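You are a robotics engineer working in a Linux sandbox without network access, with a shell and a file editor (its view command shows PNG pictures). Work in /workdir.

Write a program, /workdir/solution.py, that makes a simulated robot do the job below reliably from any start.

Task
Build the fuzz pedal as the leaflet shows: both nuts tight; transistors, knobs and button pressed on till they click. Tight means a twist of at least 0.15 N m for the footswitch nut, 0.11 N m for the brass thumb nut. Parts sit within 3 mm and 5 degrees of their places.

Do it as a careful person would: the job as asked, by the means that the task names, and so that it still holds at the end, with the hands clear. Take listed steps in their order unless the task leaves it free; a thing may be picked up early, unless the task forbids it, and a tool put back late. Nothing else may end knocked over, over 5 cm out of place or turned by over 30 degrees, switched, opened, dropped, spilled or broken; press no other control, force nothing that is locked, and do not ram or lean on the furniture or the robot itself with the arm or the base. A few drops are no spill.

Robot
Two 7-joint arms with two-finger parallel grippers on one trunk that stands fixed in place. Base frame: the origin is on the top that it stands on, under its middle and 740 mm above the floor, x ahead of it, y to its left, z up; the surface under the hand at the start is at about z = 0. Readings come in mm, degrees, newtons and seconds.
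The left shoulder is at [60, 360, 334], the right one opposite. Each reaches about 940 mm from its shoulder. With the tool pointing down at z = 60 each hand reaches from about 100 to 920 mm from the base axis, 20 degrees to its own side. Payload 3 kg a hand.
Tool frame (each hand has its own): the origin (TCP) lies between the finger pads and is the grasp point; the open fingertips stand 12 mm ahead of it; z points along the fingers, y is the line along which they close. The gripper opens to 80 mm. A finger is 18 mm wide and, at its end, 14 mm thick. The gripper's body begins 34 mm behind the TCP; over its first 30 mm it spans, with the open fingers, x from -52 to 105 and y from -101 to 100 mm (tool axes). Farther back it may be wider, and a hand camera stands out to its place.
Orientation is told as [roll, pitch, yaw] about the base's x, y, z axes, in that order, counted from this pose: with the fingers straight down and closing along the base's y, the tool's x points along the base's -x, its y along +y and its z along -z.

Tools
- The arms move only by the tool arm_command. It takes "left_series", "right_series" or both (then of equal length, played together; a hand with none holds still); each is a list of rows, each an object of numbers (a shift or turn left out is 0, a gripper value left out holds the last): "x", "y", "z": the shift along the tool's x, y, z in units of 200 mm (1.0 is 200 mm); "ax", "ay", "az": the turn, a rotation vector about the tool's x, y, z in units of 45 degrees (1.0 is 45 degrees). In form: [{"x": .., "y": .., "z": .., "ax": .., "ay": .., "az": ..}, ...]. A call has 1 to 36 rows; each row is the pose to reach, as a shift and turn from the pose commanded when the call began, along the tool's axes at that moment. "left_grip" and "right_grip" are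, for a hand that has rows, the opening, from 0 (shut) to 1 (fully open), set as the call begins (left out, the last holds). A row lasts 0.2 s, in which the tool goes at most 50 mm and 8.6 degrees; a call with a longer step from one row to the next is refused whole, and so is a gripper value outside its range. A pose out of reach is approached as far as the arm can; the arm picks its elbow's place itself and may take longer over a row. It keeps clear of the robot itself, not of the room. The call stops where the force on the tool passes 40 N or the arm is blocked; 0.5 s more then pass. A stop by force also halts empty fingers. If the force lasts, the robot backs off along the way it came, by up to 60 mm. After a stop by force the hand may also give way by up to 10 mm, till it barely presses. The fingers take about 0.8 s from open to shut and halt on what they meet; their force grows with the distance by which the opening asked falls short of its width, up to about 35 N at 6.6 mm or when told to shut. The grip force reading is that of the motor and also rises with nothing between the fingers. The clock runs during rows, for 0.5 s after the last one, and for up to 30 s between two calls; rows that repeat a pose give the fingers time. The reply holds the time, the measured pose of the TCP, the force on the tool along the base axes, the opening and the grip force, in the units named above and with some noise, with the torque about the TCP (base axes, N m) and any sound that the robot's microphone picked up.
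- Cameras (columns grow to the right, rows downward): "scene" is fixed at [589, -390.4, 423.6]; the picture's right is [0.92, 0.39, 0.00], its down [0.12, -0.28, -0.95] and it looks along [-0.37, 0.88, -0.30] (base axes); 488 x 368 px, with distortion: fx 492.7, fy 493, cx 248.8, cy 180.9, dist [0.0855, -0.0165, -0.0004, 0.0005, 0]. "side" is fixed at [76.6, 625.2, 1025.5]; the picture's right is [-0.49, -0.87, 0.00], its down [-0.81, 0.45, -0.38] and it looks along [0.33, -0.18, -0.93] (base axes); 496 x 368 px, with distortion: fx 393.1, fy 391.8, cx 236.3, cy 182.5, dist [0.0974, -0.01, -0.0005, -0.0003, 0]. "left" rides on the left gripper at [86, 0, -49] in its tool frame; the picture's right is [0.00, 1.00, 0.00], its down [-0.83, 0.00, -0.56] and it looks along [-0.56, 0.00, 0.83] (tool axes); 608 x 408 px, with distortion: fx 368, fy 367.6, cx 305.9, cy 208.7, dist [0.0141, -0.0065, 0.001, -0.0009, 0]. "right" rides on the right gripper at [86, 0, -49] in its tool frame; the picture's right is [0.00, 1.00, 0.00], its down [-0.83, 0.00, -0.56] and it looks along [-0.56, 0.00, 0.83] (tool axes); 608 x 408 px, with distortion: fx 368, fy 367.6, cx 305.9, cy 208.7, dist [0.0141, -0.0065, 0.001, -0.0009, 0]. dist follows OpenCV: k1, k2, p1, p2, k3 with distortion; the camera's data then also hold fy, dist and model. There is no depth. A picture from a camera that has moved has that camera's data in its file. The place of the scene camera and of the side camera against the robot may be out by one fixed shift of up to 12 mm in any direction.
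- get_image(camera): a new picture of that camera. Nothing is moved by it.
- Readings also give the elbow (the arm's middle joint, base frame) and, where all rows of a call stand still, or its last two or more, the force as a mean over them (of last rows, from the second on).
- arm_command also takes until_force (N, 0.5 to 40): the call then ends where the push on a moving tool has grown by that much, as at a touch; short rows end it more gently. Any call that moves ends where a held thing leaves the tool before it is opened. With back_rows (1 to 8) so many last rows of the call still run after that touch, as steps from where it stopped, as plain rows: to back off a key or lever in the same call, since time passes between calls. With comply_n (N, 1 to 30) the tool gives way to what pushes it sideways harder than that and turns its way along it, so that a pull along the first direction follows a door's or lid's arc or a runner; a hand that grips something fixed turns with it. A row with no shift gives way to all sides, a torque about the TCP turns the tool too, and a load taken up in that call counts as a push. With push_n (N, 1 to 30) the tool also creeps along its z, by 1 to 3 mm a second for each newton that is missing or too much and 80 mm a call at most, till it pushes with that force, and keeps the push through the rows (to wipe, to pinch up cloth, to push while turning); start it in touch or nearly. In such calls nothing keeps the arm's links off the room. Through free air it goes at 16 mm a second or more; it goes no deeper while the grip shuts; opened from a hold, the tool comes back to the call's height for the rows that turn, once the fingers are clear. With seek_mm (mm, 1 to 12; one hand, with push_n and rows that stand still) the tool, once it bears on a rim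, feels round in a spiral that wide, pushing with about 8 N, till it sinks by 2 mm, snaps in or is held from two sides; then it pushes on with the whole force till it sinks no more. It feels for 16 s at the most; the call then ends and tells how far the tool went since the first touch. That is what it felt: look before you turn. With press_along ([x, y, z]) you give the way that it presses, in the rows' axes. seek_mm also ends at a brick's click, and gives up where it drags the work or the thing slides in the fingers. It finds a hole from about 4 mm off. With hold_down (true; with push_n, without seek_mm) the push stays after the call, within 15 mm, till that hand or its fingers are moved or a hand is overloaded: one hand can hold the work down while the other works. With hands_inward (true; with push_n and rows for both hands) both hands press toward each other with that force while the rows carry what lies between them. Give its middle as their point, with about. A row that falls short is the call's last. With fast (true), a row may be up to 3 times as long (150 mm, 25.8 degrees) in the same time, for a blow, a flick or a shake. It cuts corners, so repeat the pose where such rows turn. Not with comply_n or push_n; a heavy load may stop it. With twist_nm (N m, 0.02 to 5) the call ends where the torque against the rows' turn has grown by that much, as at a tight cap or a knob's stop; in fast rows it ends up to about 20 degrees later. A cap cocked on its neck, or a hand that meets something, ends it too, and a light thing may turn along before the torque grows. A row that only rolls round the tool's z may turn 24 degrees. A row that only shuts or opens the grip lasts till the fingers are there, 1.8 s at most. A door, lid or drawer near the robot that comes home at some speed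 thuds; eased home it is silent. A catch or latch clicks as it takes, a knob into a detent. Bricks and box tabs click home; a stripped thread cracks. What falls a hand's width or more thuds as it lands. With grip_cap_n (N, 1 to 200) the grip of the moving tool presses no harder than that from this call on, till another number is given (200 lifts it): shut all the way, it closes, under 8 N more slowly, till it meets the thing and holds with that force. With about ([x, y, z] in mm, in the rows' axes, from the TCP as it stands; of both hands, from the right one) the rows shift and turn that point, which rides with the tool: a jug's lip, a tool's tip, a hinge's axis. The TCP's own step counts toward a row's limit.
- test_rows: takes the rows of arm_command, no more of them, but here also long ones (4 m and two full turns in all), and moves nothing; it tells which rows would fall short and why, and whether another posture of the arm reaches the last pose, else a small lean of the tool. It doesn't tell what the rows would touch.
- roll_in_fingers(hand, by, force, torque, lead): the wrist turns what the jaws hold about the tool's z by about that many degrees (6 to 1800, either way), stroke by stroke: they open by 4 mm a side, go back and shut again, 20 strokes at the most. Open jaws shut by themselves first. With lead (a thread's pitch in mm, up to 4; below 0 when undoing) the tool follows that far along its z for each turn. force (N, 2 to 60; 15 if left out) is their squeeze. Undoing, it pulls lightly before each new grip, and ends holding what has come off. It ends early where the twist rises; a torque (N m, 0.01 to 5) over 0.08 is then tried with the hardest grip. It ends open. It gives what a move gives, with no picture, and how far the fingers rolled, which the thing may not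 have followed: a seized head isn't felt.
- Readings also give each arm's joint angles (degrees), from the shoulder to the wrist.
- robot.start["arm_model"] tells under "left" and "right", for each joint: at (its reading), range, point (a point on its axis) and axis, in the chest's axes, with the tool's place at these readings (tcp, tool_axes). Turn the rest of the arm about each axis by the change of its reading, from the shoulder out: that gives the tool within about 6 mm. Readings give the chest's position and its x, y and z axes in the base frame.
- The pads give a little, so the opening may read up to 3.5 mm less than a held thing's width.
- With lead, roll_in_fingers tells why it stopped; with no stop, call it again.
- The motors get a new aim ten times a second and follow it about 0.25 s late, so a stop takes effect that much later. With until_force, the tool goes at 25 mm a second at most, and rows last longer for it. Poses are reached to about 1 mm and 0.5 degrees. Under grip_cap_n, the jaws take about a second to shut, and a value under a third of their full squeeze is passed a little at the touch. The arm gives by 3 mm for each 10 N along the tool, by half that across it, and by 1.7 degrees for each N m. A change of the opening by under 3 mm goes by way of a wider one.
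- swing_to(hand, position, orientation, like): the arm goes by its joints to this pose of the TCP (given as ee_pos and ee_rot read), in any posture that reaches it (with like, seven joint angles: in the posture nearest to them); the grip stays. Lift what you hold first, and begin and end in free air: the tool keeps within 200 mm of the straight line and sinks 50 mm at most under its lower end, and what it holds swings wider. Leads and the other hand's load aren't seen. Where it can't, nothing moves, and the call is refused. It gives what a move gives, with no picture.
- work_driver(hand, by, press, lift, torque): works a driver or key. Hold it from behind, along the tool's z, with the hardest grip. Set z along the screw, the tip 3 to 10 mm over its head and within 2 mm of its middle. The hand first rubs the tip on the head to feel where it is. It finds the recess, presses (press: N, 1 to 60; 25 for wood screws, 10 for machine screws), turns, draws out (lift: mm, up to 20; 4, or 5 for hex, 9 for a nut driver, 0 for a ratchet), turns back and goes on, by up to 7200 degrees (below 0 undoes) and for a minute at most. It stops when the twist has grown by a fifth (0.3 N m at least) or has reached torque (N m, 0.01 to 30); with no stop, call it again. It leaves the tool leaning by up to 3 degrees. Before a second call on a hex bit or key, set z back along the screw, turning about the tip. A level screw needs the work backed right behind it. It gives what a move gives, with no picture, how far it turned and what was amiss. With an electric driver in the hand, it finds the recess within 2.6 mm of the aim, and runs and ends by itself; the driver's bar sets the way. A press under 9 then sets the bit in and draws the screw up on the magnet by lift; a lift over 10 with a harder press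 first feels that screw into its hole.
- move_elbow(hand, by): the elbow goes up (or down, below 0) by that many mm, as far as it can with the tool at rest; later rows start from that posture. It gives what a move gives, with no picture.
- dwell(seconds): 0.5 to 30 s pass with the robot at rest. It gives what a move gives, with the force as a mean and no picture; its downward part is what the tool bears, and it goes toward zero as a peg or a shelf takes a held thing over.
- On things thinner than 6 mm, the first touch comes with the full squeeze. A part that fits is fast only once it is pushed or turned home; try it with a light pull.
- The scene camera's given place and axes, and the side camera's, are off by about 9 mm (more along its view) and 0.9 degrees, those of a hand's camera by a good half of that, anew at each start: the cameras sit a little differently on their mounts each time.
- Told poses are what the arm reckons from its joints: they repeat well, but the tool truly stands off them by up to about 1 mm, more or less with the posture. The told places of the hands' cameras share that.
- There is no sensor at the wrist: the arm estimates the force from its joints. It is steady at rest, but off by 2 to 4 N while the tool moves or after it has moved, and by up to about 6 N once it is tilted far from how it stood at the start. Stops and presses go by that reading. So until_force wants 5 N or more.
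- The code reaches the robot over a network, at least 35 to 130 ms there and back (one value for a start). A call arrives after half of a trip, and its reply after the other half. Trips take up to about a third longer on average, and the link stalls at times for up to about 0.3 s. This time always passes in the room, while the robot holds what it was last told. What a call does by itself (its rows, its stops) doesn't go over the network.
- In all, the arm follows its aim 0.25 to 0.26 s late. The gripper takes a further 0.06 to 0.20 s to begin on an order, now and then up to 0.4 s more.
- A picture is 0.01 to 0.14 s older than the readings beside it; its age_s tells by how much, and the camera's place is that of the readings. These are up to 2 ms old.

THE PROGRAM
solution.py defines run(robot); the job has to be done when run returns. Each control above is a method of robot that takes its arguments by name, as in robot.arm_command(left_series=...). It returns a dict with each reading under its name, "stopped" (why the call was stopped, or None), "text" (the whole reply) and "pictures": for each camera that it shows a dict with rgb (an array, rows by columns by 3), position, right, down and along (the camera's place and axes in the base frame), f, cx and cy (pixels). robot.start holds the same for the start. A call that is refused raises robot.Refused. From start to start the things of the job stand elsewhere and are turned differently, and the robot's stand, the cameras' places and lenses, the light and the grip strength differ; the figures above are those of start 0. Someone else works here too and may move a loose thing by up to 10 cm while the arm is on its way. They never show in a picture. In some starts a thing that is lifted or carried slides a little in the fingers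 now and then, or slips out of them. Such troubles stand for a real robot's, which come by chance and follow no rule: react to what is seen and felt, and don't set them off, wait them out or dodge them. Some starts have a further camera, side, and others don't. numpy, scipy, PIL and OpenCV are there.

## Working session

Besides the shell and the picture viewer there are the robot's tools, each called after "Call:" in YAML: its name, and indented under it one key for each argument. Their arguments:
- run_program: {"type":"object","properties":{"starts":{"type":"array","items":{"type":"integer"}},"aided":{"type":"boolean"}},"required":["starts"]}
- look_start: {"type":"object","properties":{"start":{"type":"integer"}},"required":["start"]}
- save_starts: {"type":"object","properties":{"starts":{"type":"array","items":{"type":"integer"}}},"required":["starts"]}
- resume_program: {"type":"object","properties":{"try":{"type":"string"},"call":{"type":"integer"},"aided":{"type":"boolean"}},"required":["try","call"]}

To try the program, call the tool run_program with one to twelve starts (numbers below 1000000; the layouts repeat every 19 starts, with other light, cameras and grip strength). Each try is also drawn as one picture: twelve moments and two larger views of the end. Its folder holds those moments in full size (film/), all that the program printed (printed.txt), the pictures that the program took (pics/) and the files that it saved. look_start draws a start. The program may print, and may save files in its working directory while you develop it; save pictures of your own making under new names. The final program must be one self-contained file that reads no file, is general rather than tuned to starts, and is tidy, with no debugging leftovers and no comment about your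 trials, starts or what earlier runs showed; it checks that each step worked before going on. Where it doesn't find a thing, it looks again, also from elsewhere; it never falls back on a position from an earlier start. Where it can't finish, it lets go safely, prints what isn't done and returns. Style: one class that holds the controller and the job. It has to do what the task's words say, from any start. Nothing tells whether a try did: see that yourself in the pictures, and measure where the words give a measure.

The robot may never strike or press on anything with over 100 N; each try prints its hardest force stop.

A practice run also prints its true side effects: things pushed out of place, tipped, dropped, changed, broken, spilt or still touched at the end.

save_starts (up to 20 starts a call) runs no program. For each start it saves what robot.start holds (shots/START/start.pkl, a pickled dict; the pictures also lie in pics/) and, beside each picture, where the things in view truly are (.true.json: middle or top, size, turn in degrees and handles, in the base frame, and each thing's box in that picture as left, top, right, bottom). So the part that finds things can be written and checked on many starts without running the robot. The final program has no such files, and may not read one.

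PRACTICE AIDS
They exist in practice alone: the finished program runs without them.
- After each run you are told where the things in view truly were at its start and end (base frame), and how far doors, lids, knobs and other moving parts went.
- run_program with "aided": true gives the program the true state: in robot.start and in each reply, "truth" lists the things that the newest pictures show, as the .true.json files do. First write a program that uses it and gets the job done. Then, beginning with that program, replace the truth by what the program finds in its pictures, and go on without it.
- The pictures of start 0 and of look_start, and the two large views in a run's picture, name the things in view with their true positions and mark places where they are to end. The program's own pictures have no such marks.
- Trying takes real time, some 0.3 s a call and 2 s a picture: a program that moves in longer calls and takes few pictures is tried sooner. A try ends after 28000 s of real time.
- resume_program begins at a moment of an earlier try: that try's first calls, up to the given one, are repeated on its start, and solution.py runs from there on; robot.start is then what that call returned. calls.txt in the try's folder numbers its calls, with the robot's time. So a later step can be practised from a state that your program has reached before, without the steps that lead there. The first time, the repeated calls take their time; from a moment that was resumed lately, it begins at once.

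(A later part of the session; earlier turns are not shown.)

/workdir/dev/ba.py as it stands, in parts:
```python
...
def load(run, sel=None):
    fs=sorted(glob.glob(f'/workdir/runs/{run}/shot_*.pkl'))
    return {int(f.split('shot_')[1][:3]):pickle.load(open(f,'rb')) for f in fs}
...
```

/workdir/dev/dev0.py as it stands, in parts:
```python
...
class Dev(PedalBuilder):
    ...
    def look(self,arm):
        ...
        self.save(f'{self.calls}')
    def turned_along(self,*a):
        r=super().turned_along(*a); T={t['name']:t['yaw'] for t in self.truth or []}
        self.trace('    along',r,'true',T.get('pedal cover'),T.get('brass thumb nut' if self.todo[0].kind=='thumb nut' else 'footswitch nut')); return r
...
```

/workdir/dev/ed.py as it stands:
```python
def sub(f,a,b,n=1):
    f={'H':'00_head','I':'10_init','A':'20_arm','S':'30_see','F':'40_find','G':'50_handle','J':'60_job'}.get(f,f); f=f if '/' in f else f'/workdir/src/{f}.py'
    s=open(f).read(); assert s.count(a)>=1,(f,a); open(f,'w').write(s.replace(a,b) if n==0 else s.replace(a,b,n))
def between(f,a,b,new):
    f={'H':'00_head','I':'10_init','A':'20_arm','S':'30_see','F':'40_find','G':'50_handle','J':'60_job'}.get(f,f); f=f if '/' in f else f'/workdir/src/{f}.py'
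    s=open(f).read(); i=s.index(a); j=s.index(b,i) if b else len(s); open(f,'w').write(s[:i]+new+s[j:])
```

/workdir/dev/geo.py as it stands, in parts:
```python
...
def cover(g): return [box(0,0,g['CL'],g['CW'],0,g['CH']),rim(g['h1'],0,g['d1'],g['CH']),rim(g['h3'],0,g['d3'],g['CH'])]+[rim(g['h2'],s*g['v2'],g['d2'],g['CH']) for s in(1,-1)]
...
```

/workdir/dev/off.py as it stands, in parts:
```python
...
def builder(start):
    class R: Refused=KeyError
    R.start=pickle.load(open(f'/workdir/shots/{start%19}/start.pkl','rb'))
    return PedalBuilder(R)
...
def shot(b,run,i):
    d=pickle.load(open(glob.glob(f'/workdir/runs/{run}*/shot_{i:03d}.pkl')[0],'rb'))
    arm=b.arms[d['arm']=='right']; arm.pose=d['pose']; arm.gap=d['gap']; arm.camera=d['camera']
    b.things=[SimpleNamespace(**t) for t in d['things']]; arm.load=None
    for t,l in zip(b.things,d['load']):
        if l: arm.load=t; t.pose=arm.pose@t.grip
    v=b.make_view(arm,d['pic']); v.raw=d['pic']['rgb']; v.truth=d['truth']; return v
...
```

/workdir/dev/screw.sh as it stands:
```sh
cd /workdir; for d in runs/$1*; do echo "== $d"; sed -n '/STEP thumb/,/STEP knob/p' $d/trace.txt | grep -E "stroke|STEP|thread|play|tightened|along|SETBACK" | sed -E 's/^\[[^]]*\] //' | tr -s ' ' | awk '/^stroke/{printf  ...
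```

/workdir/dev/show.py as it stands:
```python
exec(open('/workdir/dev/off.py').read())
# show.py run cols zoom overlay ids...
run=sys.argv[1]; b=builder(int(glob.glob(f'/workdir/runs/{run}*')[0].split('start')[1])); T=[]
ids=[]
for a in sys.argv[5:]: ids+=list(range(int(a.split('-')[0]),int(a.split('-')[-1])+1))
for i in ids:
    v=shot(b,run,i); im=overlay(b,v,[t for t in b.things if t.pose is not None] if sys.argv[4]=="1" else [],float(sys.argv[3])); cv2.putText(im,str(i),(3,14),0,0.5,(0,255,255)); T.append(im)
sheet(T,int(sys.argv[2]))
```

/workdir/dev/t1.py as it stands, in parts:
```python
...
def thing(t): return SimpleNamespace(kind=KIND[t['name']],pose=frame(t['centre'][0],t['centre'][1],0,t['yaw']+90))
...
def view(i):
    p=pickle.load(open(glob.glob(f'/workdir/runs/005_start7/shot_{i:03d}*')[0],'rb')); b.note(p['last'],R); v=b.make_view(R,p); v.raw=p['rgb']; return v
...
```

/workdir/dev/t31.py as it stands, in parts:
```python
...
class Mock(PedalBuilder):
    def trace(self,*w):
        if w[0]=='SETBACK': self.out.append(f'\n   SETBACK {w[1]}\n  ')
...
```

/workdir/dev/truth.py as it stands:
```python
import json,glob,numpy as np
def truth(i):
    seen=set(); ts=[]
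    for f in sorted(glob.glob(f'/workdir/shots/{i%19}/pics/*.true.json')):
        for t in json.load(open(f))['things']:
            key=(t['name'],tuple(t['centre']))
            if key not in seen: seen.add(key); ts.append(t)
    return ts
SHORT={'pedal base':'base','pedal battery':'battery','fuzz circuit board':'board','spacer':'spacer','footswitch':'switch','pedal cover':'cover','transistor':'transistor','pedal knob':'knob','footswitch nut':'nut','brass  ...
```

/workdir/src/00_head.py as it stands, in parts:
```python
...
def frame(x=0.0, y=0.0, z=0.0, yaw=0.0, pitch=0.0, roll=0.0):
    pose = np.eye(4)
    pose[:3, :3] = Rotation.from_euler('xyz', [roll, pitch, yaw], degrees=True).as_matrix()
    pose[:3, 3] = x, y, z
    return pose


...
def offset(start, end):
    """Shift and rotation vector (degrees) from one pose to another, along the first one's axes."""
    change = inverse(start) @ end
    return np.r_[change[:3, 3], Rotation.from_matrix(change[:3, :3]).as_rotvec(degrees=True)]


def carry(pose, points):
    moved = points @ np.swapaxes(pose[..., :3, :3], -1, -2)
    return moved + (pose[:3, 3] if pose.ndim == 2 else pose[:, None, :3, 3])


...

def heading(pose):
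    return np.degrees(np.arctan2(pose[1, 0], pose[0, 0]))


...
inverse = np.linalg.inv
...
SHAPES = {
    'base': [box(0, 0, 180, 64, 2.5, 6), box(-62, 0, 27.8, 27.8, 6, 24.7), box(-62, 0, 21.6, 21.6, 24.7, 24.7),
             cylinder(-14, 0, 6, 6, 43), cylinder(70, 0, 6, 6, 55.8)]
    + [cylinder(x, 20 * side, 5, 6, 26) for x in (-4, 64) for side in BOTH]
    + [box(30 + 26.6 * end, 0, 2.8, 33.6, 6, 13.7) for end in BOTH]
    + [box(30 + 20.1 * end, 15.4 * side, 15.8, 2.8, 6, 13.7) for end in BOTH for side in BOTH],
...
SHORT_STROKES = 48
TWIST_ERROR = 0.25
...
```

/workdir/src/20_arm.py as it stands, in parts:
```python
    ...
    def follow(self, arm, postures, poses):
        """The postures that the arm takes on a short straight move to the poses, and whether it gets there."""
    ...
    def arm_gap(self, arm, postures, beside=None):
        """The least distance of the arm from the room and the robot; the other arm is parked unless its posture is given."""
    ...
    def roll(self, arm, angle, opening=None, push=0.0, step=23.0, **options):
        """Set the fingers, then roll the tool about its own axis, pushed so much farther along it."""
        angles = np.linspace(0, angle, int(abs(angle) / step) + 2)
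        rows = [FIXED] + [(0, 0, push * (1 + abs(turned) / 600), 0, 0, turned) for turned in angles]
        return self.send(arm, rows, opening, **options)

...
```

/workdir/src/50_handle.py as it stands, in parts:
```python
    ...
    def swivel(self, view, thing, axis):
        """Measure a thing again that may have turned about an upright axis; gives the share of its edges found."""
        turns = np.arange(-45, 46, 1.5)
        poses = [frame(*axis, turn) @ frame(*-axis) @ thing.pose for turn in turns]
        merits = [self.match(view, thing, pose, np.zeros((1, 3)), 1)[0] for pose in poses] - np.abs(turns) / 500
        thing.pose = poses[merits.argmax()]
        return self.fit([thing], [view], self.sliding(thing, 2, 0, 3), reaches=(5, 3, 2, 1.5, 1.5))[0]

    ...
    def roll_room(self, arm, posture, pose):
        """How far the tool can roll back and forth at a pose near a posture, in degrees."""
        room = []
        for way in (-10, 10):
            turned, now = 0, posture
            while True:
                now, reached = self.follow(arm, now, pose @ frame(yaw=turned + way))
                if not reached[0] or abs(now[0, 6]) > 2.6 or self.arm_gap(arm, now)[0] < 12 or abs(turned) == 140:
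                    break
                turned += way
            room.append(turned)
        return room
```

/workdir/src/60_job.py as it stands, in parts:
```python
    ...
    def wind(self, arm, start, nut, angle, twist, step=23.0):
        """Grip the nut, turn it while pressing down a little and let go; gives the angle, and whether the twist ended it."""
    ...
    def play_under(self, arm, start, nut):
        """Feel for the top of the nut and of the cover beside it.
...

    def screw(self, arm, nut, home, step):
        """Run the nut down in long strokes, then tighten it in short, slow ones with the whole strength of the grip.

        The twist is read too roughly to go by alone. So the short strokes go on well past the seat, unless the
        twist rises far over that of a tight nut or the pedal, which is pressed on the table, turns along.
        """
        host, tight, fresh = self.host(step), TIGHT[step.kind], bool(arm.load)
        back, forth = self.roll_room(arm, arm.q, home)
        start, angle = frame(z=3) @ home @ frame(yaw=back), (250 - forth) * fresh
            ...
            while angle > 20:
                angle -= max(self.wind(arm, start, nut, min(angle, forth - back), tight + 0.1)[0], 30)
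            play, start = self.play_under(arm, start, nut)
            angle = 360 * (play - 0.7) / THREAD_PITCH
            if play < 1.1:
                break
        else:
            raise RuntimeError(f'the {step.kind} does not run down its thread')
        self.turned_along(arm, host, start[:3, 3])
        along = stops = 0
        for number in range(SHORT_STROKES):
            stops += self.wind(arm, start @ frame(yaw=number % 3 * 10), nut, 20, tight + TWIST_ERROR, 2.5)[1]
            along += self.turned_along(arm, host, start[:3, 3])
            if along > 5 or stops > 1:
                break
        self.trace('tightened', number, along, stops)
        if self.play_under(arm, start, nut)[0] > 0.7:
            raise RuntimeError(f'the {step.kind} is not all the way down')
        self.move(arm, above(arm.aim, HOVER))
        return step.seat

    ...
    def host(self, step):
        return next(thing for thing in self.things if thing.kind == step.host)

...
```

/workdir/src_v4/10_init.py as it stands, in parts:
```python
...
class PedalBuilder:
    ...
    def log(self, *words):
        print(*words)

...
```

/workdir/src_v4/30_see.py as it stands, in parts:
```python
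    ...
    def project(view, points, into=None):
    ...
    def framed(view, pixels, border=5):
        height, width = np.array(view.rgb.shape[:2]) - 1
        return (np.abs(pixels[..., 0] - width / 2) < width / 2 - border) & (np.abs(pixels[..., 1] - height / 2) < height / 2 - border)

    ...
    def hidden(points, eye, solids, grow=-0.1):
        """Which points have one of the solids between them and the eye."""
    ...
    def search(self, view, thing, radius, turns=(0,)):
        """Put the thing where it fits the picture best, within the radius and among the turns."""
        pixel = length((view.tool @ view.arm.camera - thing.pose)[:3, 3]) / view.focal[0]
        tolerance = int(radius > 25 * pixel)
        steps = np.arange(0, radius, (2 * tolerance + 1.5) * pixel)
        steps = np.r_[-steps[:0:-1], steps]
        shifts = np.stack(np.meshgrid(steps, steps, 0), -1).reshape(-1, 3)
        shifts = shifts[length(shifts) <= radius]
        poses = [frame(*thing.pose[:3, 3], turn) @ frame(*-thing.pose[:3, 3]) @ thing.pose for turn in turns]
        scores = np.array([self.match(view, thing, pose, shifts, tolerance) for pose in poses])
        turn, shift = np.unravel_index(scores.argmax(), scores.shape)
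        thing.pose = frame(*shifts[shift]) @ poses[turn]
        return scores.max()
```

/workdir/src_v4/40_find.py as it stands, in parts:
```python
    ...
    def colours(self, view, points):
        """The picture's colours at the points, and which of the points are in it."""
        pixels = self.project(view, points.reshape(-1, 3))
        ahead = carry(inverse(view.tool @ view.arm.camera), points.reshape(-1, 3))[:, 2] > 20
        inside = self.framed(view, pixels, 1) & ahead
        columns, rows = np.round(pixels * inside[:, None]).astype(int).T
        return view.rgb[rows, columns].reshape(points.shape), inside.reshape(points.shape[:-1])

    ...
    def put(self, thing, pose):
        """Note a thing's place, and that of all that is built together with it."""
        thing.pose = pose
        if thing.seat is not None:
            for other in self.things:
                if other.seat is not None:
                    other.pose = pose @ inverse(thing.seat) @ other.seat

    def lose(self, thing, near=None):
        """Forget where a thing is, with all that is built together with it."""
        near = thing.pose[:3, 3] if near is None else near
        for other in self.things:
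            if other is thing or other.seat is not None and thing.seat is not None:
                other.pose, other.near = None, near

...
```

```bash
cd /workdir && bash dev/screw.sh 056 700; ls runs/056_start144/state*; grep -n "STEP" runs/056_start144/trace.txt
```

```text
== runs/056_start134

 STEP thumb nut 250 | play 5.70 [12.07 -4.63] 279 280 280 280 280 280 119 | play 0.40 [ 8.1 -3.3] (-106/59) 19 (-106/39) 20 (-106/19) 20 (-106/-1) 20 (-106/-20) 19 (-106/-40) 20 (-106/-61) 20 (-106/-80) 20 (-106/-92) 19 (-106/-98) 19 (-106/-102) 20 (-107/-103) 19 (-106/-103) 19 (-107/-103) 19 (-107/-104) 20 (-107/-104) 19 (-107/-105) 19 (-107/-105) 19 (-106/-105) 19 (-106/-106) 20 (-106/-106) 20 (-106/-106) 20 (-106/-107) 19 (-106/-107) 20 (-106/-107) 19 (-106/-108) 20 (-107/-108) 20 (-107/-108) 20 (-107/-109) 20 (-107/-109) 20 (-107/-109) 19 (-107/-110) 19 (-107/-110) 20 (-107/-110) 20 (-107/-110) 19 (-107/-111) 20 (-107/-111) 20 (-107/-111) 19 (-107/-111) 20 (-107/-112) 19 (-107/-112) 20 (
 STEP footswitch nut | SETBACK the footswitch nut is not where it was | SETBACK the footswitch nut is not where it was 129 120 | play 5.40 [ 9.54 -4.86] 130 130 130 130 130 130 130 130 130 130 130 130 127 | play 0.20 [ 6. -3.2] (-107/-111) 19 (-107/-131) 19 (-107/-150) 20 (-107/-170) 20 (-107/171) 20 (-107/151) 19 (-107/132) 20 (-107/113) 20 (-107/94) 20 (-107/75) 20 (-107/55) 20 (-107/35) 20 (-107/15) 19 (-107/-4) 19 (-107/-11) 19 (-107/-12) 20 (-107/-12) 19 (-107/-13) 20 (-107/-14) 20 (-107/-14) 19 (-108/-14) 19 (-108/-15) 20 (-108/-16) 19 (-108/-16) 19 (-109/-18) 19 (-109/-18) 20 (-109/-18) 19 (-110/-19) 12! (-110/-19) 19 (-109/-19) 19 (-109/-19) 19 (-110/-20) 20 (-110/-20) 19 (-110/-21) 
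 STEP knob 

== runs/056_start135

 STEP thumb nut 27! 220 | play 5.20 [11.35 -4.85] 35! 270 269 270 270 270 231 | play 0.60 [ 8.1 -3.5] (-86/-97) 19 (-86/-116) 20 (-86/-136) 19 (-86/-155) 20 (-86/-175) 20 (-86/165) 20 (-86/146) 20 (-86/126) 20 (-86/106) 20 (-86/86) 20 (-86/66) 20 (-86/46) 20 (-86/26) 20 (-86/7) 18! (-86/-12) 19 (-86/-31) 19 (-86/-40) 19 (-86/-47) 19 (-86/-50) 20 (-86/-50) 20 (-86/-51) 20 (-86/-51) 19 (-86/-52) 20 (-86/-52) 19 (-86/-52) 6! (-86/-53) | tightened 24 0.33 2 | play -0.10 [ 7.4 -3.5] 
 STEP footswitch nut 249 | play 5.00 [ 9.05 -4.95] 280 280 280 280 280 145 | play 0.50 [ 6.1 -3.4] (-86/91) 19 (-86/72) 20 (-86/52) 20 (-86/32) 20 (-86/13) 20 (-86/-7) 19 (-86/-27) 20 (-86/-46) 20 (-86/-65) 19 (-86/-85) 19 (-86/-104) 20 (-86/-122) 20 (-86/-142) 20 (-86/-161) 20 (-86/179) 20 (-86/161) 20 (-86/141) 19 (-86/121) 20 (-86/103) 20 (-86/83) 19 (-86/65) 19 (-86/57) 19 (-86/54) 19 (-86/53) 20 (-86/53) 19 (-86/52) 20 (-86/52) 20 (-86/52) 20 (-86/51) 20 (-86/50) 20 (-86/50) 19 (-86/50) 20 (-86/49) 20 (-86/49) 19 (-86/49) 20 (-86/48) 20 (-86/48) 19 (-86/48) 20 (-86/47) 20 (-86/47) 19 (-86/47) 19 (-86/46) 20 (-86/46) 20 (-86/46) 20 (-86/46) 19 (-86/45) 20 (-86/45) 20 (-86/45) 20 (-86/44)
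 STEP knob 

== runs/056_start136

 STEP thumb nut 249 | play 5.10 [10.9 -5.2] 279 280 280 280 280 182 | play 0.90 [ 8.4 -3.5] (92/108) 19 (92/88) 20 (92/68) 19 (92/48) 20 (92/28) 19 (92/8) 20 (92/-12) 20 (92/-32) 20 (92/-52) 19 (92/-72) 20 (92/-92) 19 (92/-112) 20 (92/-132) 19 (92/-152) 20 (92/-172) 19 (92/168) 20 (92/148) 20 (92/130) 20 (92/121) 19 (92/119) 20 (92/113) 20 (92/112) 20 (92/112) 19 (92/112) 20 (92/111) 20 (92/111) 19 (92/110) 19 (92/110) 20 (92/110) 19 (92/110) 20 (92/109) 20 (92/109) 19 (92/109) 20 (92/108) 20 (92/108) 19 (92/108) 20 (92/108) 20 (92/107) 20 (92/107) 19 (92/107) 20 (92/106) 20 (92/106) 20 (92/106) 20 (92/106) 20 (92/106) 19 (92/105) 20 (92/105) 19 (92/105) 20 (92/105) | tightened 47 -0.31 0 | 
 STEP footswitch nut 250 | play 4.80 [ 9.14 -4.66] 280 280 280 280 280 73 | play 0.90 [ 6.3 -3.6] (92/-37) 19 (92/-55) 20 (92/-74) 20 (92/-93) 20 (92/-113) 20 (92/-132) 19 (92/-152) 20 (92/-171) 20 (92/169) 20 (92/150) 20 (92/130) 20 (92/110) 20 (92/92) 20 (92/72) 20 (92/53) 20 (92/33) 20 (92/14) 20 (92/-6) 20 (92/-25) 20 (92/-42) 20 (92/-60) 20 (92/-80) 20 (92/-100) 20 (92/-119) 20 (92/-139) 20 (91/-149) 19 (91/-149) 20 (91/-149) 19 (91/-150) 19 (91/-150) 20 (91/-150) 19 (91/-151) 19 (91/-151) 20 (91/-151) 19 (91/-152) 20 (91/-152) 20 (91/-153) 20 (91/-153) 19 (91/-153) 20 (91/-153) 20 (91/-154) 20 (91/-154) 20 (91/-154) 20 (91/-154) 19 (91/-155) 20 (91/-155) 19 (91/-155) 19 (91/-156) 20 (9
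 STEP knob 

== runs/056_start137

 STEP thumb nut 249 | play 5.10 [11.67 -4.43] 280 280 280 280 281 180 | play 0.80 [ 8.4 -3.4] (0/90) 19 (0/70) 20 (0/51) 20 (1/31) 20 (1/11) 19 (1/-8) 20 (0/-29) 20 (1/-49) 20 (1/-68) 20 (1/-89) 20 (0/-109) 20 (1/-129) 20 (0/-150) 20 (0/-169) 20 (0/171) 20 (0/151) 20 (0/131) 20 (1/111) 20 (1/99) 20 (0/97) 20 (1/96) 19 (1/95) 19 (0/94) 19 (1/93) 19 (1/93) 19 (0/92) 20 (0/91) 19 (0/91) 19 (0/90) 20 (0/90) 19 (0/89) 19 (0/89) 19 (0/88) 20 (0/87) | tightened 32 7.06 0 | play 0.20 [ 7.3 -3.9] 
 STEP footswitch nut 249 | play 4.90 [ 9.37 -4.53] 270 270 270 270 270 160 | play 0.90 [ 6.3 -3.6] | SETBACK the cover is not where it was | play 0.90 [ 5.18 -4.72] (87/-172) 20 (87/169) 20 (87/149) 20 (87/130) 20 (87/111) 20 (87/91) 20 (87/71) 20 (87/52) 20 (87/32) 20 (87/12) 20 (87/-7) 20 (87/-26) 20 (87/-45) 20 (87/-65) 20 (87/-85) 20 (87/-103) 20 (87/-121) 20 (87/-140) 20 (87/-159) 20 (87/-178) 20 (87/163) 20 (87/143) 20 (87/125) 20 (87/116) 19 (86/108) 19! (87/101) 9! (87/100) | tightened 25 0.27 2 | play -0.10 [ 5.6 -3.3] 
 STEP knob 

== runs/056_start138

 STEP thumb nut 250 | play 5.00 [11.08 -4.92] 280 280 280 280 280 146 | play 1.00 [ 8.1 -3.9] (119/-1) 20 (119/-20) 20 (119/-41) 20 (119/-61) 20 (119/-81) 20 (119/-102) 20 (119/-121) 20 (119/-141) 20 (119/-163) 20 (119/178) 20 (119/158) 20 (119/138) 20 (119/118) 20 (119/98) 20 (119/77) 20 (119/58) 20 (119/38) 20 (119/18) 20 (119/-1) 20 (119/-12) 20 (119/-16) 20 (119/-22) 19 (119/-25) 20 (119/-25) 20 (119/-26) 20 (119/-26) 20 (119/-27) 20 (119/-27) 19 (118/-28) 20 (119/-28) 20 (118/-29) 20 (118/-29) 20 (119/-29) 20 (119/-30) 19 (119/-30) 20 (119/-31) 20 (119/-31) 20 (118/-32) 20 (119/-32) 19 (118/-32) 19 (118/-33) 20 (119/-33) 20 (118/-34) 19 (118/-34) 20 (119/-34) 20 (118/-35) 20 (118/-35) 1
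 STEP footswitch nut 250 | play 5.10 [ 9.07 -5.03] 280 280 280 280 280 182 | play 0.50 [ 6.1 -3.4] (153/149) 20 (153/130) 20 (153/110) 20 (154/93) 20 (154/73) 20 (154/53) 20 (154/33) 20 (154/15) 20 (154/-5) 20 (154/-25) 20 (154/-43) 19 (154/-63) 20 (154/-83) 20 (154/-101) 20 (154/-119) 20 (154/-139) 19 (154/-158) 20 (154/-178) 19 (154/162) 19 (154/146) 19 (153/143) 19 (153/142) 20 (153/141) 16! (154/141) 20 (153/140) 20 (153/140) 19 (153/140) 7! (153/140) | tightened 26 1.61 2 | play 0.00 [ 5.6 -3.4] 
 STEP knob 

== runs/056_start139

== runs/056_start140

 STEP thumb nut 120 120 | play 5.20 [11.87 -4.33] 119 120 120 120 120 120 120 120 120 120 120 120 121 54 | play 0.90 [ 8.2 -3.7] (-75/-45) 20 (-75/-64) 20 (-75/-86) 19 (-75/-105) 20 (-75/-125) 20 (-75/-145) 20 (-75/-164) 20 (-75/176) 20 (-75/156) 20 (-75/136) 20 (-75/116) 20 (-75/96) 20 (-75/76) 20 (-75/56) 20 (-75/35) 19 (-75/16) 19 (-75/1) 20 (-75/-6) 19 (-75/-8) 19 (-75/-11) 20 (-75/-12) 19 (-75/-13) 20 (-75/-13) 20 (-75/-13) 20 (-75/-13) 20 (-75/-14) 20 (-75/-15) 20 (-75/-15) 19 (-75/-15) 20 (-75/-15) 20 (-75/-16) 20 (-75/-16) 19 (-75/-16) 19 (-75/-17) 19 (-75/-17) 19 (-75/-17) 20 (-75/-18) 20 (-76/-18) 20 (-76/-18) 20 (-76/-19) 19 (-75/-18) 19 (-75/-19) 20 (-75/-19) 20 (-75/-19) 20 (-75
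 STEP footswitch nut 249 | play 4.70 [ 9.44 -4.26] 279 280 280 281 280 38 | play 0.90 [ 6.1 -3.8] (-76/-159) 19 (-76/-178) 20 (-76/162) 20 (-76/142) 20 (-76/123) 20 (-76/104) 20 (-76/84) 19 (-76/66) 20 (-76/46) 19 (-76/26) 20 (-76/7) 20 (-76/-12) 19 (-76/-32) 20 (-76/-52) 20 (-76/-72) 20 (-76/-92) 20 (-76/-111) 20 (-76/-131) 20 (-76/-150) 20 (-76/-170) 20 (-76/170) 20 (-76/150) 20 (-76/130) 19 (-76/111) 20 (-76/91) 20 (-76/71) 20 (-76/62) 19 (-76/59) 20 (-76/58) 19 (-76/58) 19 (-76/57) 19 (-76/57) 20 (-76/57) 19 (-76/56) 20 (-76/56) 20 (-76/56) 19 (-76/55) 20 (-76/55) 20 (-76/55) 19 (-76/54) 20 (-76/54) 20 (-76/54) 19 (-76/54) 19 (-76/53) 20 (-76/53) 19 (-76/53) 19 (-76/53) 20 (-76/52) 20 (-
 STEP knob 

== runs/056_start141

 STEP thumb nut 250 | play 5.20 [10.71 -5.49] 280 280 280 280 280 218 | play 1.00 [ 8.3 -3.7] (26/159) 19 (26/139) 20 (26/118) 20 (26/98) 20 (26/78) 20 (26/58) 19 (26/38) 20 (26/19) 20 (26/0) 20 (26/-20) 20 (26/-40) 20 (26/-60) 19 (26/-80) 20 (26/-100) 20 (26/-120) 20 (26/-140) 19 (26/-156) 20 (26/-157) 20 (26/-158) 20 (26/-158) 19 (26/-158) 20 (26/-159) 20 (26/-159) 20 (26/-159) 19 (26/-160) 20 (26/-160) 19 (26/-160) 19 (26/-161) 20 (26/-161) 20 (26/-161) 20 (26/-161) 20 (26/-161) 19 (26/-162) 20 (26/-162) 20 (26/-162) 19 (26/-163) 20 (26/-163) 20 (26/-163) 19 (26/-163) 20 (26/-164) 20 (26/-164) 19 (26/-164) 20 (26/-165) 20 (26/-165) 20 (26/-165) 19 (25/-165) 19 (26/-165) 19 (25/-166) 20 (2
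 STEP footswitch nut 250 | play 4.90 [10.1 -3.8] 280 280 280 280 280 109 | play 0.70 [ 6.2 -3.5] (26/66) 19 (26/46) 19 (26/27) 20 (26/7) 20 (26/-12) 20 (26/-30) 20 (26/-49) 20 (26/-69) 19 (26/-88) 20 (26/-107) 20 (26/-126) 19 (26/-145) 20 (26/-164) 20 (26/176) 20 (26/158) 19 (26/138) 20 (26/119) 19 (26/99) 19 (26/80) 20 (26/61) 20 (26/41) 20 (26/22) 19 (26/3) 19 (26/-9) 20 (26/-10) 19 (26/-10) 19 (26/-11) 19 (26/-11) 19 (26/-11) 19 (25/-12) 19 (25/-12) 20 (25/-12) 19 (25/-12) 20 (25/-13) 20 (25/-13) 19 (25/-13) 19 (25/-14) 20 (25/-14) 19 (25/-14) 19 (25/-15) 19 (25/-15) 19 (25/-15) 19 (25/-16) 20 (25/-16) 19 (25/-16) 20 (25/-16) 19 (25/-17) 20 (25/-17) 20 (25/-17) | tightened 47 0.49 0 | pla
 STEP knob 

== runs/056_start143

== runs/056_start144

 STEP thumb nut 249 | play 5.30 [11.77 -4.53] 280 280 280 280 87! 280 166 | play 0.50 [ 8. -3.5] (97/-134) 19 (98/-156) 19 (98/-176) 20 (98/163) 20 (98/143) 20 (98/123) 20 (98/102) 20 (98/82) 20 (98/61) 20 (98/41) 20 (97/21) 20 (97/1) 20 (97/-19) 20 (98/-39) 20 (98/-50) 19 (97/-52) 20 (97/-54) 20 (98/-56) 19 (97/-56) 20 (97/-57) 20 (97/-58) 20 (97/-58) 20 (97/-59) 19 (97/-60) 20 (97/-60) 20 (97/-61) 19 (97/-61) 7! (97/-62) 19 (97/-62) 20 (97/-62) 9! (97/-63) | tightened 29 0.39 2 | play 0.10 [ 7.2 -3.9] 
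 STEP footswitch nut 249 | play 4.90 [ 8.65 -5.25] 119! 280 280 280 280 270 | play 0.60 [ 6.3 -3.3] (-140/-150) 19 (-140/-170) 19 (-140/170) 20 (-140/151) 20 (-140/131) 20 (-140/112) 20 (-140/92) 20 (-140/73) 20 (-140/53) 20 (-140/34) 20 (-140/14) 20 (-140/-6) 20 (-140/-26) 20 (-140/-45) 20 (-140/-65) 20 (-140/-85) 20 (-140/-105) 20 (-140/-125) 20 (-140/-144) | tightened 17 5.90 0 | play -0.10 [ 5.3 -3.6] 
 STEP knob 

== runs/056_start145

 STEP thumb nut 133! 117 | play 5.40 [11.69 -4.71] 280 280 280 280 280 281 | play 0.60 [ 8.1 -3.5] (-86/-163) 20 (-86/176) 20 (-86/156) 20 (-86/136) 20 (-86/116) 20 (-86/97) 20 (-86/76) 20 (-86/56) 20 (-86/36) 20 (-86/16) 19 (-86/-4) 20 (-86/-24) 19 (-86/-44) 19 (-86/-56) 19 (-86/-59) 3! (-86/-59) 19 (-86/-60) 11! (-86/-60) | tightened 16 -0.04 2 | play -0.30 [ 7.4 -3.3] 
 STEP footswitch nut | SETBACK the footswitch nut slipped out of the fingers 249 | play 5.00 [ 9.08 -4.92] 280 280 280 108! 280 280 35! | play 0.60 [ 6.3 -3.3] | SETBACK the cover is not where it was | play 0.50 [ 4.67 -4.83] (-24/133) 19 (-24/113) 20 (-24/95) 20 (-24/76) 20 (-24/57) 20 (-24/38) 20 (-24/19) 20 (-24/-1) 20 (-24/-20) 20 (-24/-40) 20 (-24/-59) 20 (-24/-80) 20 (-24/-100) 20 (-24/-119) 20 (-24/-138) 20 (-24/-157) 20 (-24/-174) 20 (-24/168) 20 (-24/149) 20 (-24/130) 19 (-24/111) 19 (-24/92) 12! (-24/87) 4! (-24/86) | tightened 22 0.48 2 | play 0.00 [ 5.4 -3.6] 
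 STEP knob 

== runs/056_start146

runs/056_start144/state_108.pkl
runs/056_start144/state_127.pkl
runs/056_start144/state_143.pkl
runs/056_start144/state_174.pkl
runs/056_start144/state_192.pkl
runs/056_start144/state_225.pkl
runs/056_start144/state_243.pkl
runs/056_start144/state_262.pkl
runs/056_start144/state_466.pkl
runs/056_start144/state_619.pkl
runs/056_start144/state_656.pkl
29:[88s #49 p19] ==== STEP battery
55:[188s #108 p36] ==== STEP board
73:[214s #127 p42] ==== STEP transistor
90:[232s #143 p47] ==== STEP transistor
114:[267s #174 p55] ==== STEP spacer
132:[289s #192 p61] ==== STEP spacer
156:[333s #225 p70] ==== STEP footswitch
174:[351s #243 p76] ==== STEP cover
192:[376s #262 p82] ==== STEP thumb nut
319:[732s #466 p121] ==== STEP footswitch nut
409:[1003s #619 p148] ==== STEP knob
439:[1046s #656 p159] ==== STEP knob
```

```bash
cd /workdir && for s in 137 141 134; do echo == $s; grep -E "swivel " runs/056_start$s/trace.txt | tr -s ' ' | awk '{printf "%s:%s/%s  ", $3, $5, $NF}' | tr -d ']' | cut -c1-1500; echo; done
```

```text
== 137
p88:0.85/-1.31  p89:0.86/0.31  p90:0.85/-0.04  p91:0.91/-0.39  p92:0.90/0.32  p93:0.79/0.26  p94:0.92/-1.17  p95:0.88/  p96:0.87/-0.19  p97:0.90/-0.66  p98:0.68/-1.78  p99:0.90/1.64  p100:0.73/-1.22  p101:0.84/0.62  p102:0.86/0.09  p103:0.92/0.28  p104:0.75/0.58  p105:0.80/-0.28  p106:0.91/-0.39  p107:0.75/0.52  p108:0.87/0.85  p109:0.87/-0.94  p110:0.68/-1.61  p111:0.88/2.35  p112:0.89/-0.86  p113:0.61/-1.73  p114:0.85/1.18  p115:0.86/-0.01  p116:0.81/0.32  p117:0.90/-0.05  p118:0.91/-0.65  p119:0.90/1.32  p120:0.88/0.17  p121:0.36/-7.36  p127:0.12/19.46  p132:0.76/0.05  p133:0.75/  p134:0.79/-0.08  p135:0.87/0.43  p136:0.73/  p137:0.87/0.33  p138:0.89/-0.08  p139:0.77/-0.22  p140:0.87/-0.06  p141:0.85/0.47  p142:0.72/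  p143:0.73/-0.13  p144:0.79/0.05  p145:0.75/-0.06  p146:0.72/-0.05  p147:0.77/0.17  p148:0.74/-0.02  p149:0.89/0.27  p150:0.85/  p151:0.74/-0.46  p152:0.79/-0.01  p153:0.84/0.26  p154:0.72/-0.44  p155:0.84/0.48  p156:0.87/-0.68  p157:0.75/0.15  p158:0.72/  

== 141
p83:0.81/-0.17  p84:0.84/-0.08  p85:0.87/0.03  p86:0.76/-0.17  p87:0.79/  p88:0.70/0.79  p89:0.80/-0.01  p90:0.78/-0.79  p91:0.94/0.42  p92:0.81/0.58  p93:0.74/-0.52  p94:0.84/-0.02  p95:0.80/  p96:0.79/-0.43  p97:0.82/-0.57  p98:0.77/1.02  p99:0.80/-1.41  p100:0.80/0.43  p101:0.80/0.65  p102:0.80/-0.61  p103:0.87/0.19  p104:0.80/0.41  p105:0.77/-1.36  p106:0.90/1.09  p107:0.80/0.14  p108:0.66/-0.03  p109:0.93/-0.06  p110:0.79/0.32  p111:0.79/-0.53  p112:0.89/0.05  p113:0.85/0.68  p114:0.75/-1.49  p115:0.91/  p116:0.78/0.25  p117:0.80/-0.36  p118:0.91/0.07  p119:0.82/0.07  p120:0.81/-0.33  p121:0.93/0.18  p122:0.77/0.19  p123:0.83/-0.37  p124:0.79/  p125:0.78/0.91  p126:0.74/-0.28  p127:0.91/  p128:0.78/0.41  p129:0.75/-0.36  p130:0.86/-0.29  p131:0.79/0.58  p140:0.55/0.44  p141:0.56/-0.06  p142:0.44/-4.46  p143:0.44/-0.32  p144:0.55/4.72  p145:0.67/0.99  p146:0.70/-0.21  p147:0.60/0.29  p148:0.68/  p149:0.63/0.01  p150:0.61/-0.98  p151:0.68/  p152:0.63/-0.36  p153:0.63/0.25  p154:0.65/0.23  p155:0.53/-0.58  p156:0.61/0.69  p157:0.64/-0.14  p158:0.61/-0.41  p159:0.55/-1.08  p160:0.65/1.55  p161:0.68/-0.55  p162:0.59/0.55  p163:0.70/-0.18  p164:0.60/-0.06  p165:0.57/0.22  p166:0.66/-0.07  p167:0.70/-0.31  p168:0.59/0.38  p169:0.62/-0.27  p170:0.54/-0.34  p171:0.59/0.25  p172:0.67/-0.08  p173:0.57/-0.14  p174:0.60/0.16  p175:0.68/-0.09  p176:0.63/-0.48  p177:0.61/0.45  p178:0.66/-0.22  p179:0.62/-0.33  p180:0.62/0.37  p181:0.65/-0.16  p182:0.56/-0.34  p183:0.65/0.42  p184:0.60/

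== 134
p90:0.74/-1.07  p91:0.79/0.08  p92:0.78/0.07  p93:0.75/0.58  p94:0.78/-0.56  p95:0.76/-0.27  p96:0.47/-1.58  p97:0.72/1.69  p98:0.81/-0.05  p99:0.77/0.32  p100:0.65/-0.29  p101:0.75/-0.07  p102:0.75/0.28  p103:0.81/-0.22  p104:0.75/-0.12  p105:0.71/-0.24  p106:0.88/0.31  p107:0.78/0.01  p108:0.82/0.01  p109:0.67/-0.06  p110:0.80/0.35  p111:0.65/-0.92  p112:0.67/-0.23  p113:0.75/0.75  p114:0.71/-0.09  p115:0.83/0.39  p116:0.79/-0.04  p117:0.71/0.32  p118:0.81/-0.43  p119:0.79/-0.03  p120:0.76/-0.37  p121:0.82/0.37  p122:0.76/-0.11  p123:0.77/0.62  p124:0.74/-0.56  p125:0.77/  p126:0.80/-0.14  p127:0.84/0.02  p128:0.83/0.02  p129:0.73/-0.13  p130:0.86/0.12  p131:0.76/0.01  p132:0.75/0.02  p133:0.83/-0.11  p134:0.75/0.15  p135:0.71/0.19  p136:0.81/  p137:0.78/0.05  p138:0.69/-0.24  p156:0.80/-0.07  p157:0.83/0.07  p158:0.98/0.08  p159:1.00/0.09  p160:0.81/-0.09  p161:0.95/-0.11  p162:0.73/0.39  p163:0.81/-0.42  p164:0.93/0.14  p165:0.95/-0.12  p166:0.76/0.42  p167:0.84/-0.11  p168:0.74/-0.07  p169:0.86/-0.48  p170:0.93/0.01  p171:0.98/-0.41  p172:0.76/0.75  p173:0.93/-0.49  p174:0.93/-0.18  p175:0.77/-0.06  p176:0.96/-0.17  p177:0.83/-0.28  p178:0.80/-0.62  p179:0.88/0.91  p180:0.36/0.07  p181:0.85/-1.72  p182:0.81/0.43  p183:0.90/-0.95  p184:0.90/-0.01  p185:0.91/  p186:0.81/  p187:0.63/  p188:0.86/0.81  p189:0.83/-0.15  p190:0.84/-0.93  p191:0.87/0.44  p192:0.88/-0.28  p193:0.82/-0.09  
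```

```bash
cd /workdir && python3 dev/show.py 056_start137 3 0.9 0 119-121 && cp pics/s.png pics/a.png && python3 dev/show.py 056_start141 3 0.9 0 141-143 && cp pics/s.png pics/b.png && python3 dev/show.py 056_start134 3 0.9 0 179-181 && python3 -c "
import cv2,numpy as np
cv2.imwrite('pics/s.png',np.vstack([cv2.imread(f'pics/{n}.png') for n in 'abs']))"
```

```text
(no output)
```

View /workdir/pics/s.png

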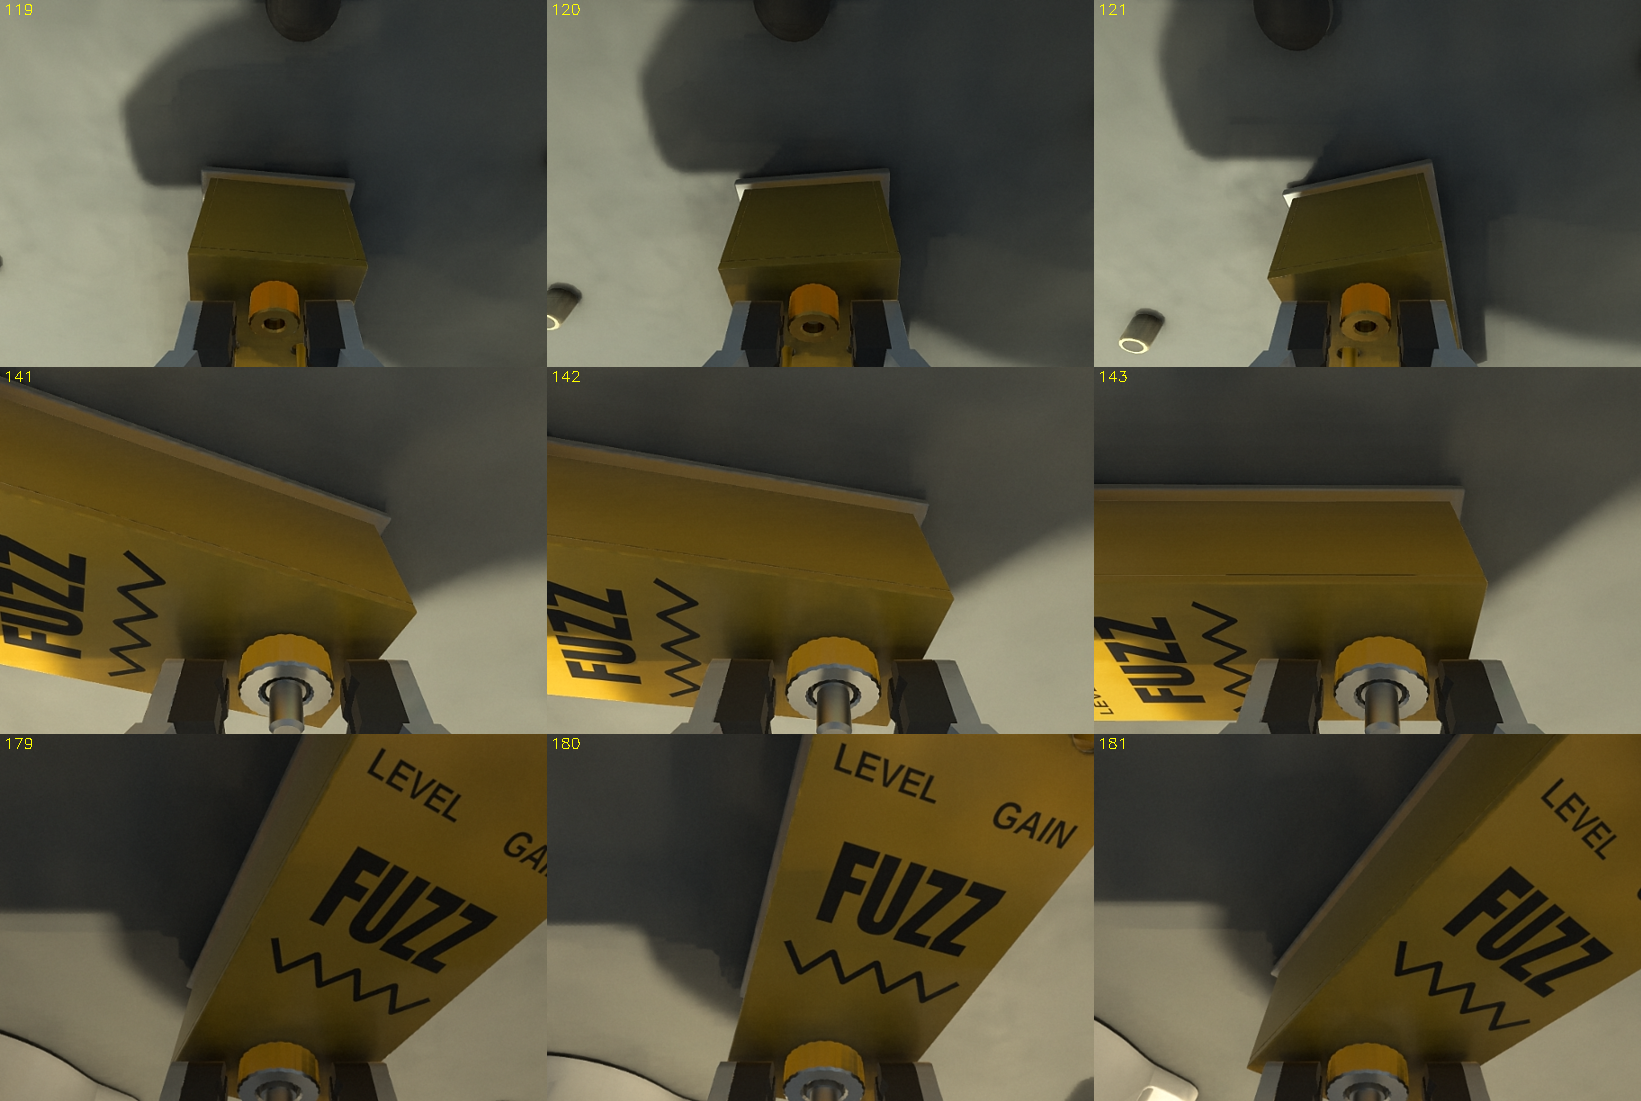

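```bash
cd /workdir && cp -r src src_v5 && cat > dev/t27.py <<'EOF'
exec(open('/workdir/dev/off.py').read())
import re
def silhouette(self, view, cover, axis):
    steps = np.arange(-300, 300, 4.0)
    floor = np.stack(np.meshgrid(steps + axis[0], steps + axis[1], 0), -1).reshape(-1, 3)
    rgb, seen = self.colours(view, floor)
    seen &= self.framed(view, self.project(view, floor) * (1, 1.25))
    yellow = np.log((rgb[seen, 1] + 4) / (rgb[seen, 2] + 4))
    rays = np.vstack([(view.tool @ view.arm.camera)[:3, 3], floor[seen]])
    def turned(turn):
        return frame(*axis, turn) @ frame(*-axis) @ cover.pose
    def likeness(turn):
        points = carry(inverse(turned(turn)), rays)
        return np.corrcoef(self.hidden(points[1:], points[0], SHAPES['cover']), yellow)[0, 1]
    best = max(range(-180, 180, 6), key=likeness)
    best = max(np.arange(best - 5, best + 5, 0.5), key=likeness)
    return likeness(best), turned(best), seen.sum()
for s in sys.argv[1:]:
    run=f'056_start{s}'; b=builder(int(s)); txt=open(f'/workdir/runs/{run}/trace.txt').read()
    ids=[int(x) for x in re.findall(r'p(\d+)\] swivel ',txt)]; out=[]; t0=time.time(); last=None; seg=[]
    for i in ids:
        v=shot(b,run,i); c=[t for t in b.things if t.kind=='cover'][0]
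        if last is None or i!=last+1: pose0=c.pose; seg.append([])
        c.pose=pose0; last=i
        sc,pose,n=silhouette(b,v,c,v.tool[:3,3]); T=[t for t in v.truth if t['name']=='pedal cover'][0]
        seg[-1].append((sc,(heading(pose)-T['yaw']-90+180)%360-180,n,offset(pose0,pose)[5]))
    for g in seg:
        g=np.array(g); print(s,len(g),'corr',g[:,0].min().round(2),g[:,0].max().round(2),'err',g[:,1].min().round(1),g[:,1].max().round(1),'n',g[0,2],'turn',g[0,3].round(),f'{(time.time()-t0)/len(ids):.2f}s')
EOF
OMP_NUM_THREADS=1 python3 dev/t27.py 134 135 136 137 138 140 141 144 145
```

```text
134 49 corr 0.91 0.96 err -2.9 0.6 n 1655.0 turn -4.0 0.05s
134 38 corr 0.84 0.88 err -0.7 1.3 n 1645.0 turn 1.0 0.05s
135 26 corr 0.94 0.97 err -0.1 0.9 n 1679.0 turn 0.0 0.05s
135 49 corr 0.8 0.89 err -1.3 2.7 n 1426.0 turn 0.0 0.05s
136 49 corr 0.88 0.92 err -2.0 1.5 n 1668.0 turn -2.0 0.05s
136 49 corr 0.89 0.95 err -3.2 -1.2 n 1675.0 turn -1.0 0.05s
137 34 corr 0.93 0.96 err -4.3 6.2 n 1989.0 turn -2.0 0.06s
137 1 corr 0.94 0.94 err -0.8 -0.8 n 1992.0 turn 86.0 0.06s
137 27 corr 0.92 0.96 err -1.6 6.4 n 1996.0 turn 3.0 0.06s
138 49 corr 0.83 0.85 err -1.6 1.4 n 1759.0 turn 1.0 0.05s
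138 28 corr 0.96 0.97 err -0.6 6.4 n 1774.0 turn 35.0 0.05s
140 49 corr 0.82 0.86 err -3.6 -1.1 n 1606.0 turn -1.0 0.05s
140 49 corr 0.82 0.86 err -1.1 0.9 n 1584.0 turn -0.0 0.05s
141 49 corr 0.86 0.94 err -8.6 -0.1 n 1572.0 turn -2.0 0.05s
141 49 corr 0.81 0.89 err -3.9 -0.9 n 1602.0 turn -1.0 0.05s
144 31 corr 0.8 0.85 err -1.8 0.2 n 1793.0 turn 0.0 0.05s
144 19 corr 0.87 0.93 err -3.7 2.8 n 1785.0 turn 121.0 0.05s
145 18 corr 0.82 0.88 err -1.1 -0.6 n 2107.0 turn -2.0 0.06s
145 1 corr 0.85 0.85 err 1.6 1.6 n 2132.0 turn 64.0 0.06s
145 24 corr 0.82 0.87 err -0.2 0.8 n 2096.0 turn -0.0 0.06s
```

```bash
cd /workdir && python3 - <<'EOF'
exec(open('dev/ed.py').read())
between('J','    def turned_along','    def screw','''    def turn_of(self, view, cover, axis):
        """By how much the cover has turned about an upright axis, told from what is yellow in the picture."""
        steps = np.arange(-300, 300, 4.0)
        table = np.stack(np.meshgrid(steps + axis[0], steps + axis[1], 0), -1).reshape(-1, 3)
        rgb, seen = self.colours(view, table)
        seen &= self.framed(view, self.project(view, table) * (1, 1.25))
        yellow = np.log((rgb[seen, 1] + 4) / (rgb[seen, 2] + 4))
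        points = np.vstack([(view.tool @ view.arm.camera)[:3, 3], table[seen]])

        def likeness(turn):
            local = carry(inverse(turned(cover.pose, axis, turn)), points)
            return np.corrcoef(self.hidden(local[1:], local[0], SHAPES['cover']), yellow)[0, 1]

        best = max(range(-180, 180, 6), key=likeness)
        best = max(range(best - 5, best + 6), key=likeness)
        self.trace('turn', best, likeness(best))
        if not likeness(best) > 0.55:
            self.lose(cover)
            raise RuntimeError('the cover is not where it was')
        return best

''')
between('J','        self.turned_along(arm, host, start[:3, 3])\n','        if self.play_under(arm, start, nut)[0] > 0.7','''        first, stops = self.turn_of(self.look(arm), host, start[:3, 3]), 0
        for number in range(SHORT_STROKES):
            stops += self.wind(arm, start @ frame(yaw=number % 3 * 10), nut, 20, tight + TWIST_ERROR, 2.5)[1]
            turn = self.turn_of(self.look(arm), host, start[:3, 3])
            if first - turn > 15 or stops > 2:
                break
        self.trace('tightened', number, first, turn, stops)
        self.put(host, turned(host.pose, start[:3, 3], turn * (abs(turn) > 6)))
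''')
sub('H','def heading(pose):','''def turned(pose, axis, angle):
    """The pose turned about an upright axis through a point."""
    return frame(*axis, angle) @ frame(*-axis) @ pose


def heading(pose):''')
sub('G','poses = [frame(*axis, turn) @ frame(*-axis) @ thing.pose for turn in turns]','poses = [turned(thing.pose, axis, turn) for turn in turns]')
sub('S','poses = [frame(*thing.pose[:3, 3], turn) @ frame(*-thing.pose[:3, 3]) @ thing.pose for turn in turns]','poses = [turned(thing.pose, thing.pose[:3, 3], turn) for turn in turns]')
sub('A','(1 + abs(turned) / 600), 0, 0, turned) for turned in angles]','(1 + abs(turn) / 600), 0, 0, turn) for turn in angles]')
sub('G','''            turned, now = 0, posture
            while True:
                now, reached = self.follow(arm, now, pose @ frame(yaw=turned + way))
                if not reached[0] or abs(now[0, 6]) > 2.6 or self.arm_gap(arm, now)[0] < 12 or abs(turned) == 140:
                    break
                turned += way
            room.append(turned)''','''            turn, now = 0, posture
            while True:
                now, reached = self.follow(arm, now, pose @ frame(yaw=turn + way))
                if not reached[0] or abs(now[0, 6]) > 2.6 or self.arm_gap(arm, now)[0] < 12 or abs(turn) == 140:
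                    break
                turn += way
            room.append(turn)''')
sub('/workdir/dev/dev0.py','''    def turned_along(self,*a):
        r=super().turned_along(*a)''','''    def turn_of(self,*a):
        r=super().turn_of(*a)''')
EOF
grep -n "turned" src/*.py; cat dev/truth.py; python3 - <<'EOF'
import json,glob
for s in (6,13,0):
    T={}
    for f in glob.glob(f'/workdir/shots/{s}/pics/*.true.json')+glob.glob(f'/workdir/shots/{s}/*.true.json'):
        d=json.load(open(f)); d=d if isinstance(d,list) else d.get('things',d)
        for t in d: T[(t['name'],tuple(round(x) for x in t.get('centre',t.get('top'))))]=t['size']
    print(s,[ (k,v) for k,v in T.items() if not any(w in k[0] for w in ('pedal','transistor','spacer','footswitch','thumb','fuzz'))])
EOF
```

```text
src/00_head.py:60:def turned(pose, axis, angle):
src/00_head.py:61:    """The pose turned about an upright axis through a point."""
src/30_see.py:224:        poses = [turned(thing.pose, thing.pose[:3, 3], turn) for turn in turns]
src/50_handle.py:13:        """The tool pose, so turned and leant, from which the target lies at a spot of the camera's frame."""
src/50_handle.py:72:        """Measure a thing again that may have turned about an upright axis; gives the share of its edges found."""
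src/50_handle.py:74:        poses = [turned(thing.pose, axis, turn) for turn in turns]
src/50_handle.py:180:        """A setback if the held part has slid or turned in the fingers, so that it is put down and taken afresh."""
src/50_handle.py:273:        """Handy places with room for the thing and the fingers; first those so far from a point, and so turned."""
src/60_job.py:94:        """By how much the cover has turned about an upright axis, told from what is yellow in the picture."""
src/60_job.py:103:            local = carry(inverse(turned(cover.pose, axis, turn)), points)
src/60_job.py:144:        self.put(host, turned(host.pose, start[:3, 3], turn * (abs(turn) > 6)))
import json,glob,numpy as np
def truth(i):
    seen=set(); ts=[]
    for f in sorted(glob.glob(f'/workdir/shots/{i%19}/pics/*.true.json')):
        for t in json.load(open(f))['things']:
            key=(t['name'],tuple(t['centre']))
            if key not in seen: seen.add(key); ts.append(t)
    return ts
SHORT={'pedal base':'base','pedal battery':'battery','fuzz circuit board':'board','spacer':'spacer','footswitch':'switch','pedal cover':'cover','transistor':'transistor','pedal knob':'knob','footswitch nut':'nut','brass thumb nut':'thumb','footswitch button':'button'}
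6 [(('switch tip', (436, -135, 9)), [11.0, 11.0, 18.0])]
13 [(('switch tip', (436, -135, 9)), [11.0, 11.0, 18.0])]
0 [(('guitar leaflet', (620, -150, 133)), [420.0, 193.0, 265.0]), (('black pickup', (396, 95, 16)), [35.0, 85.0, 31.0])]
```

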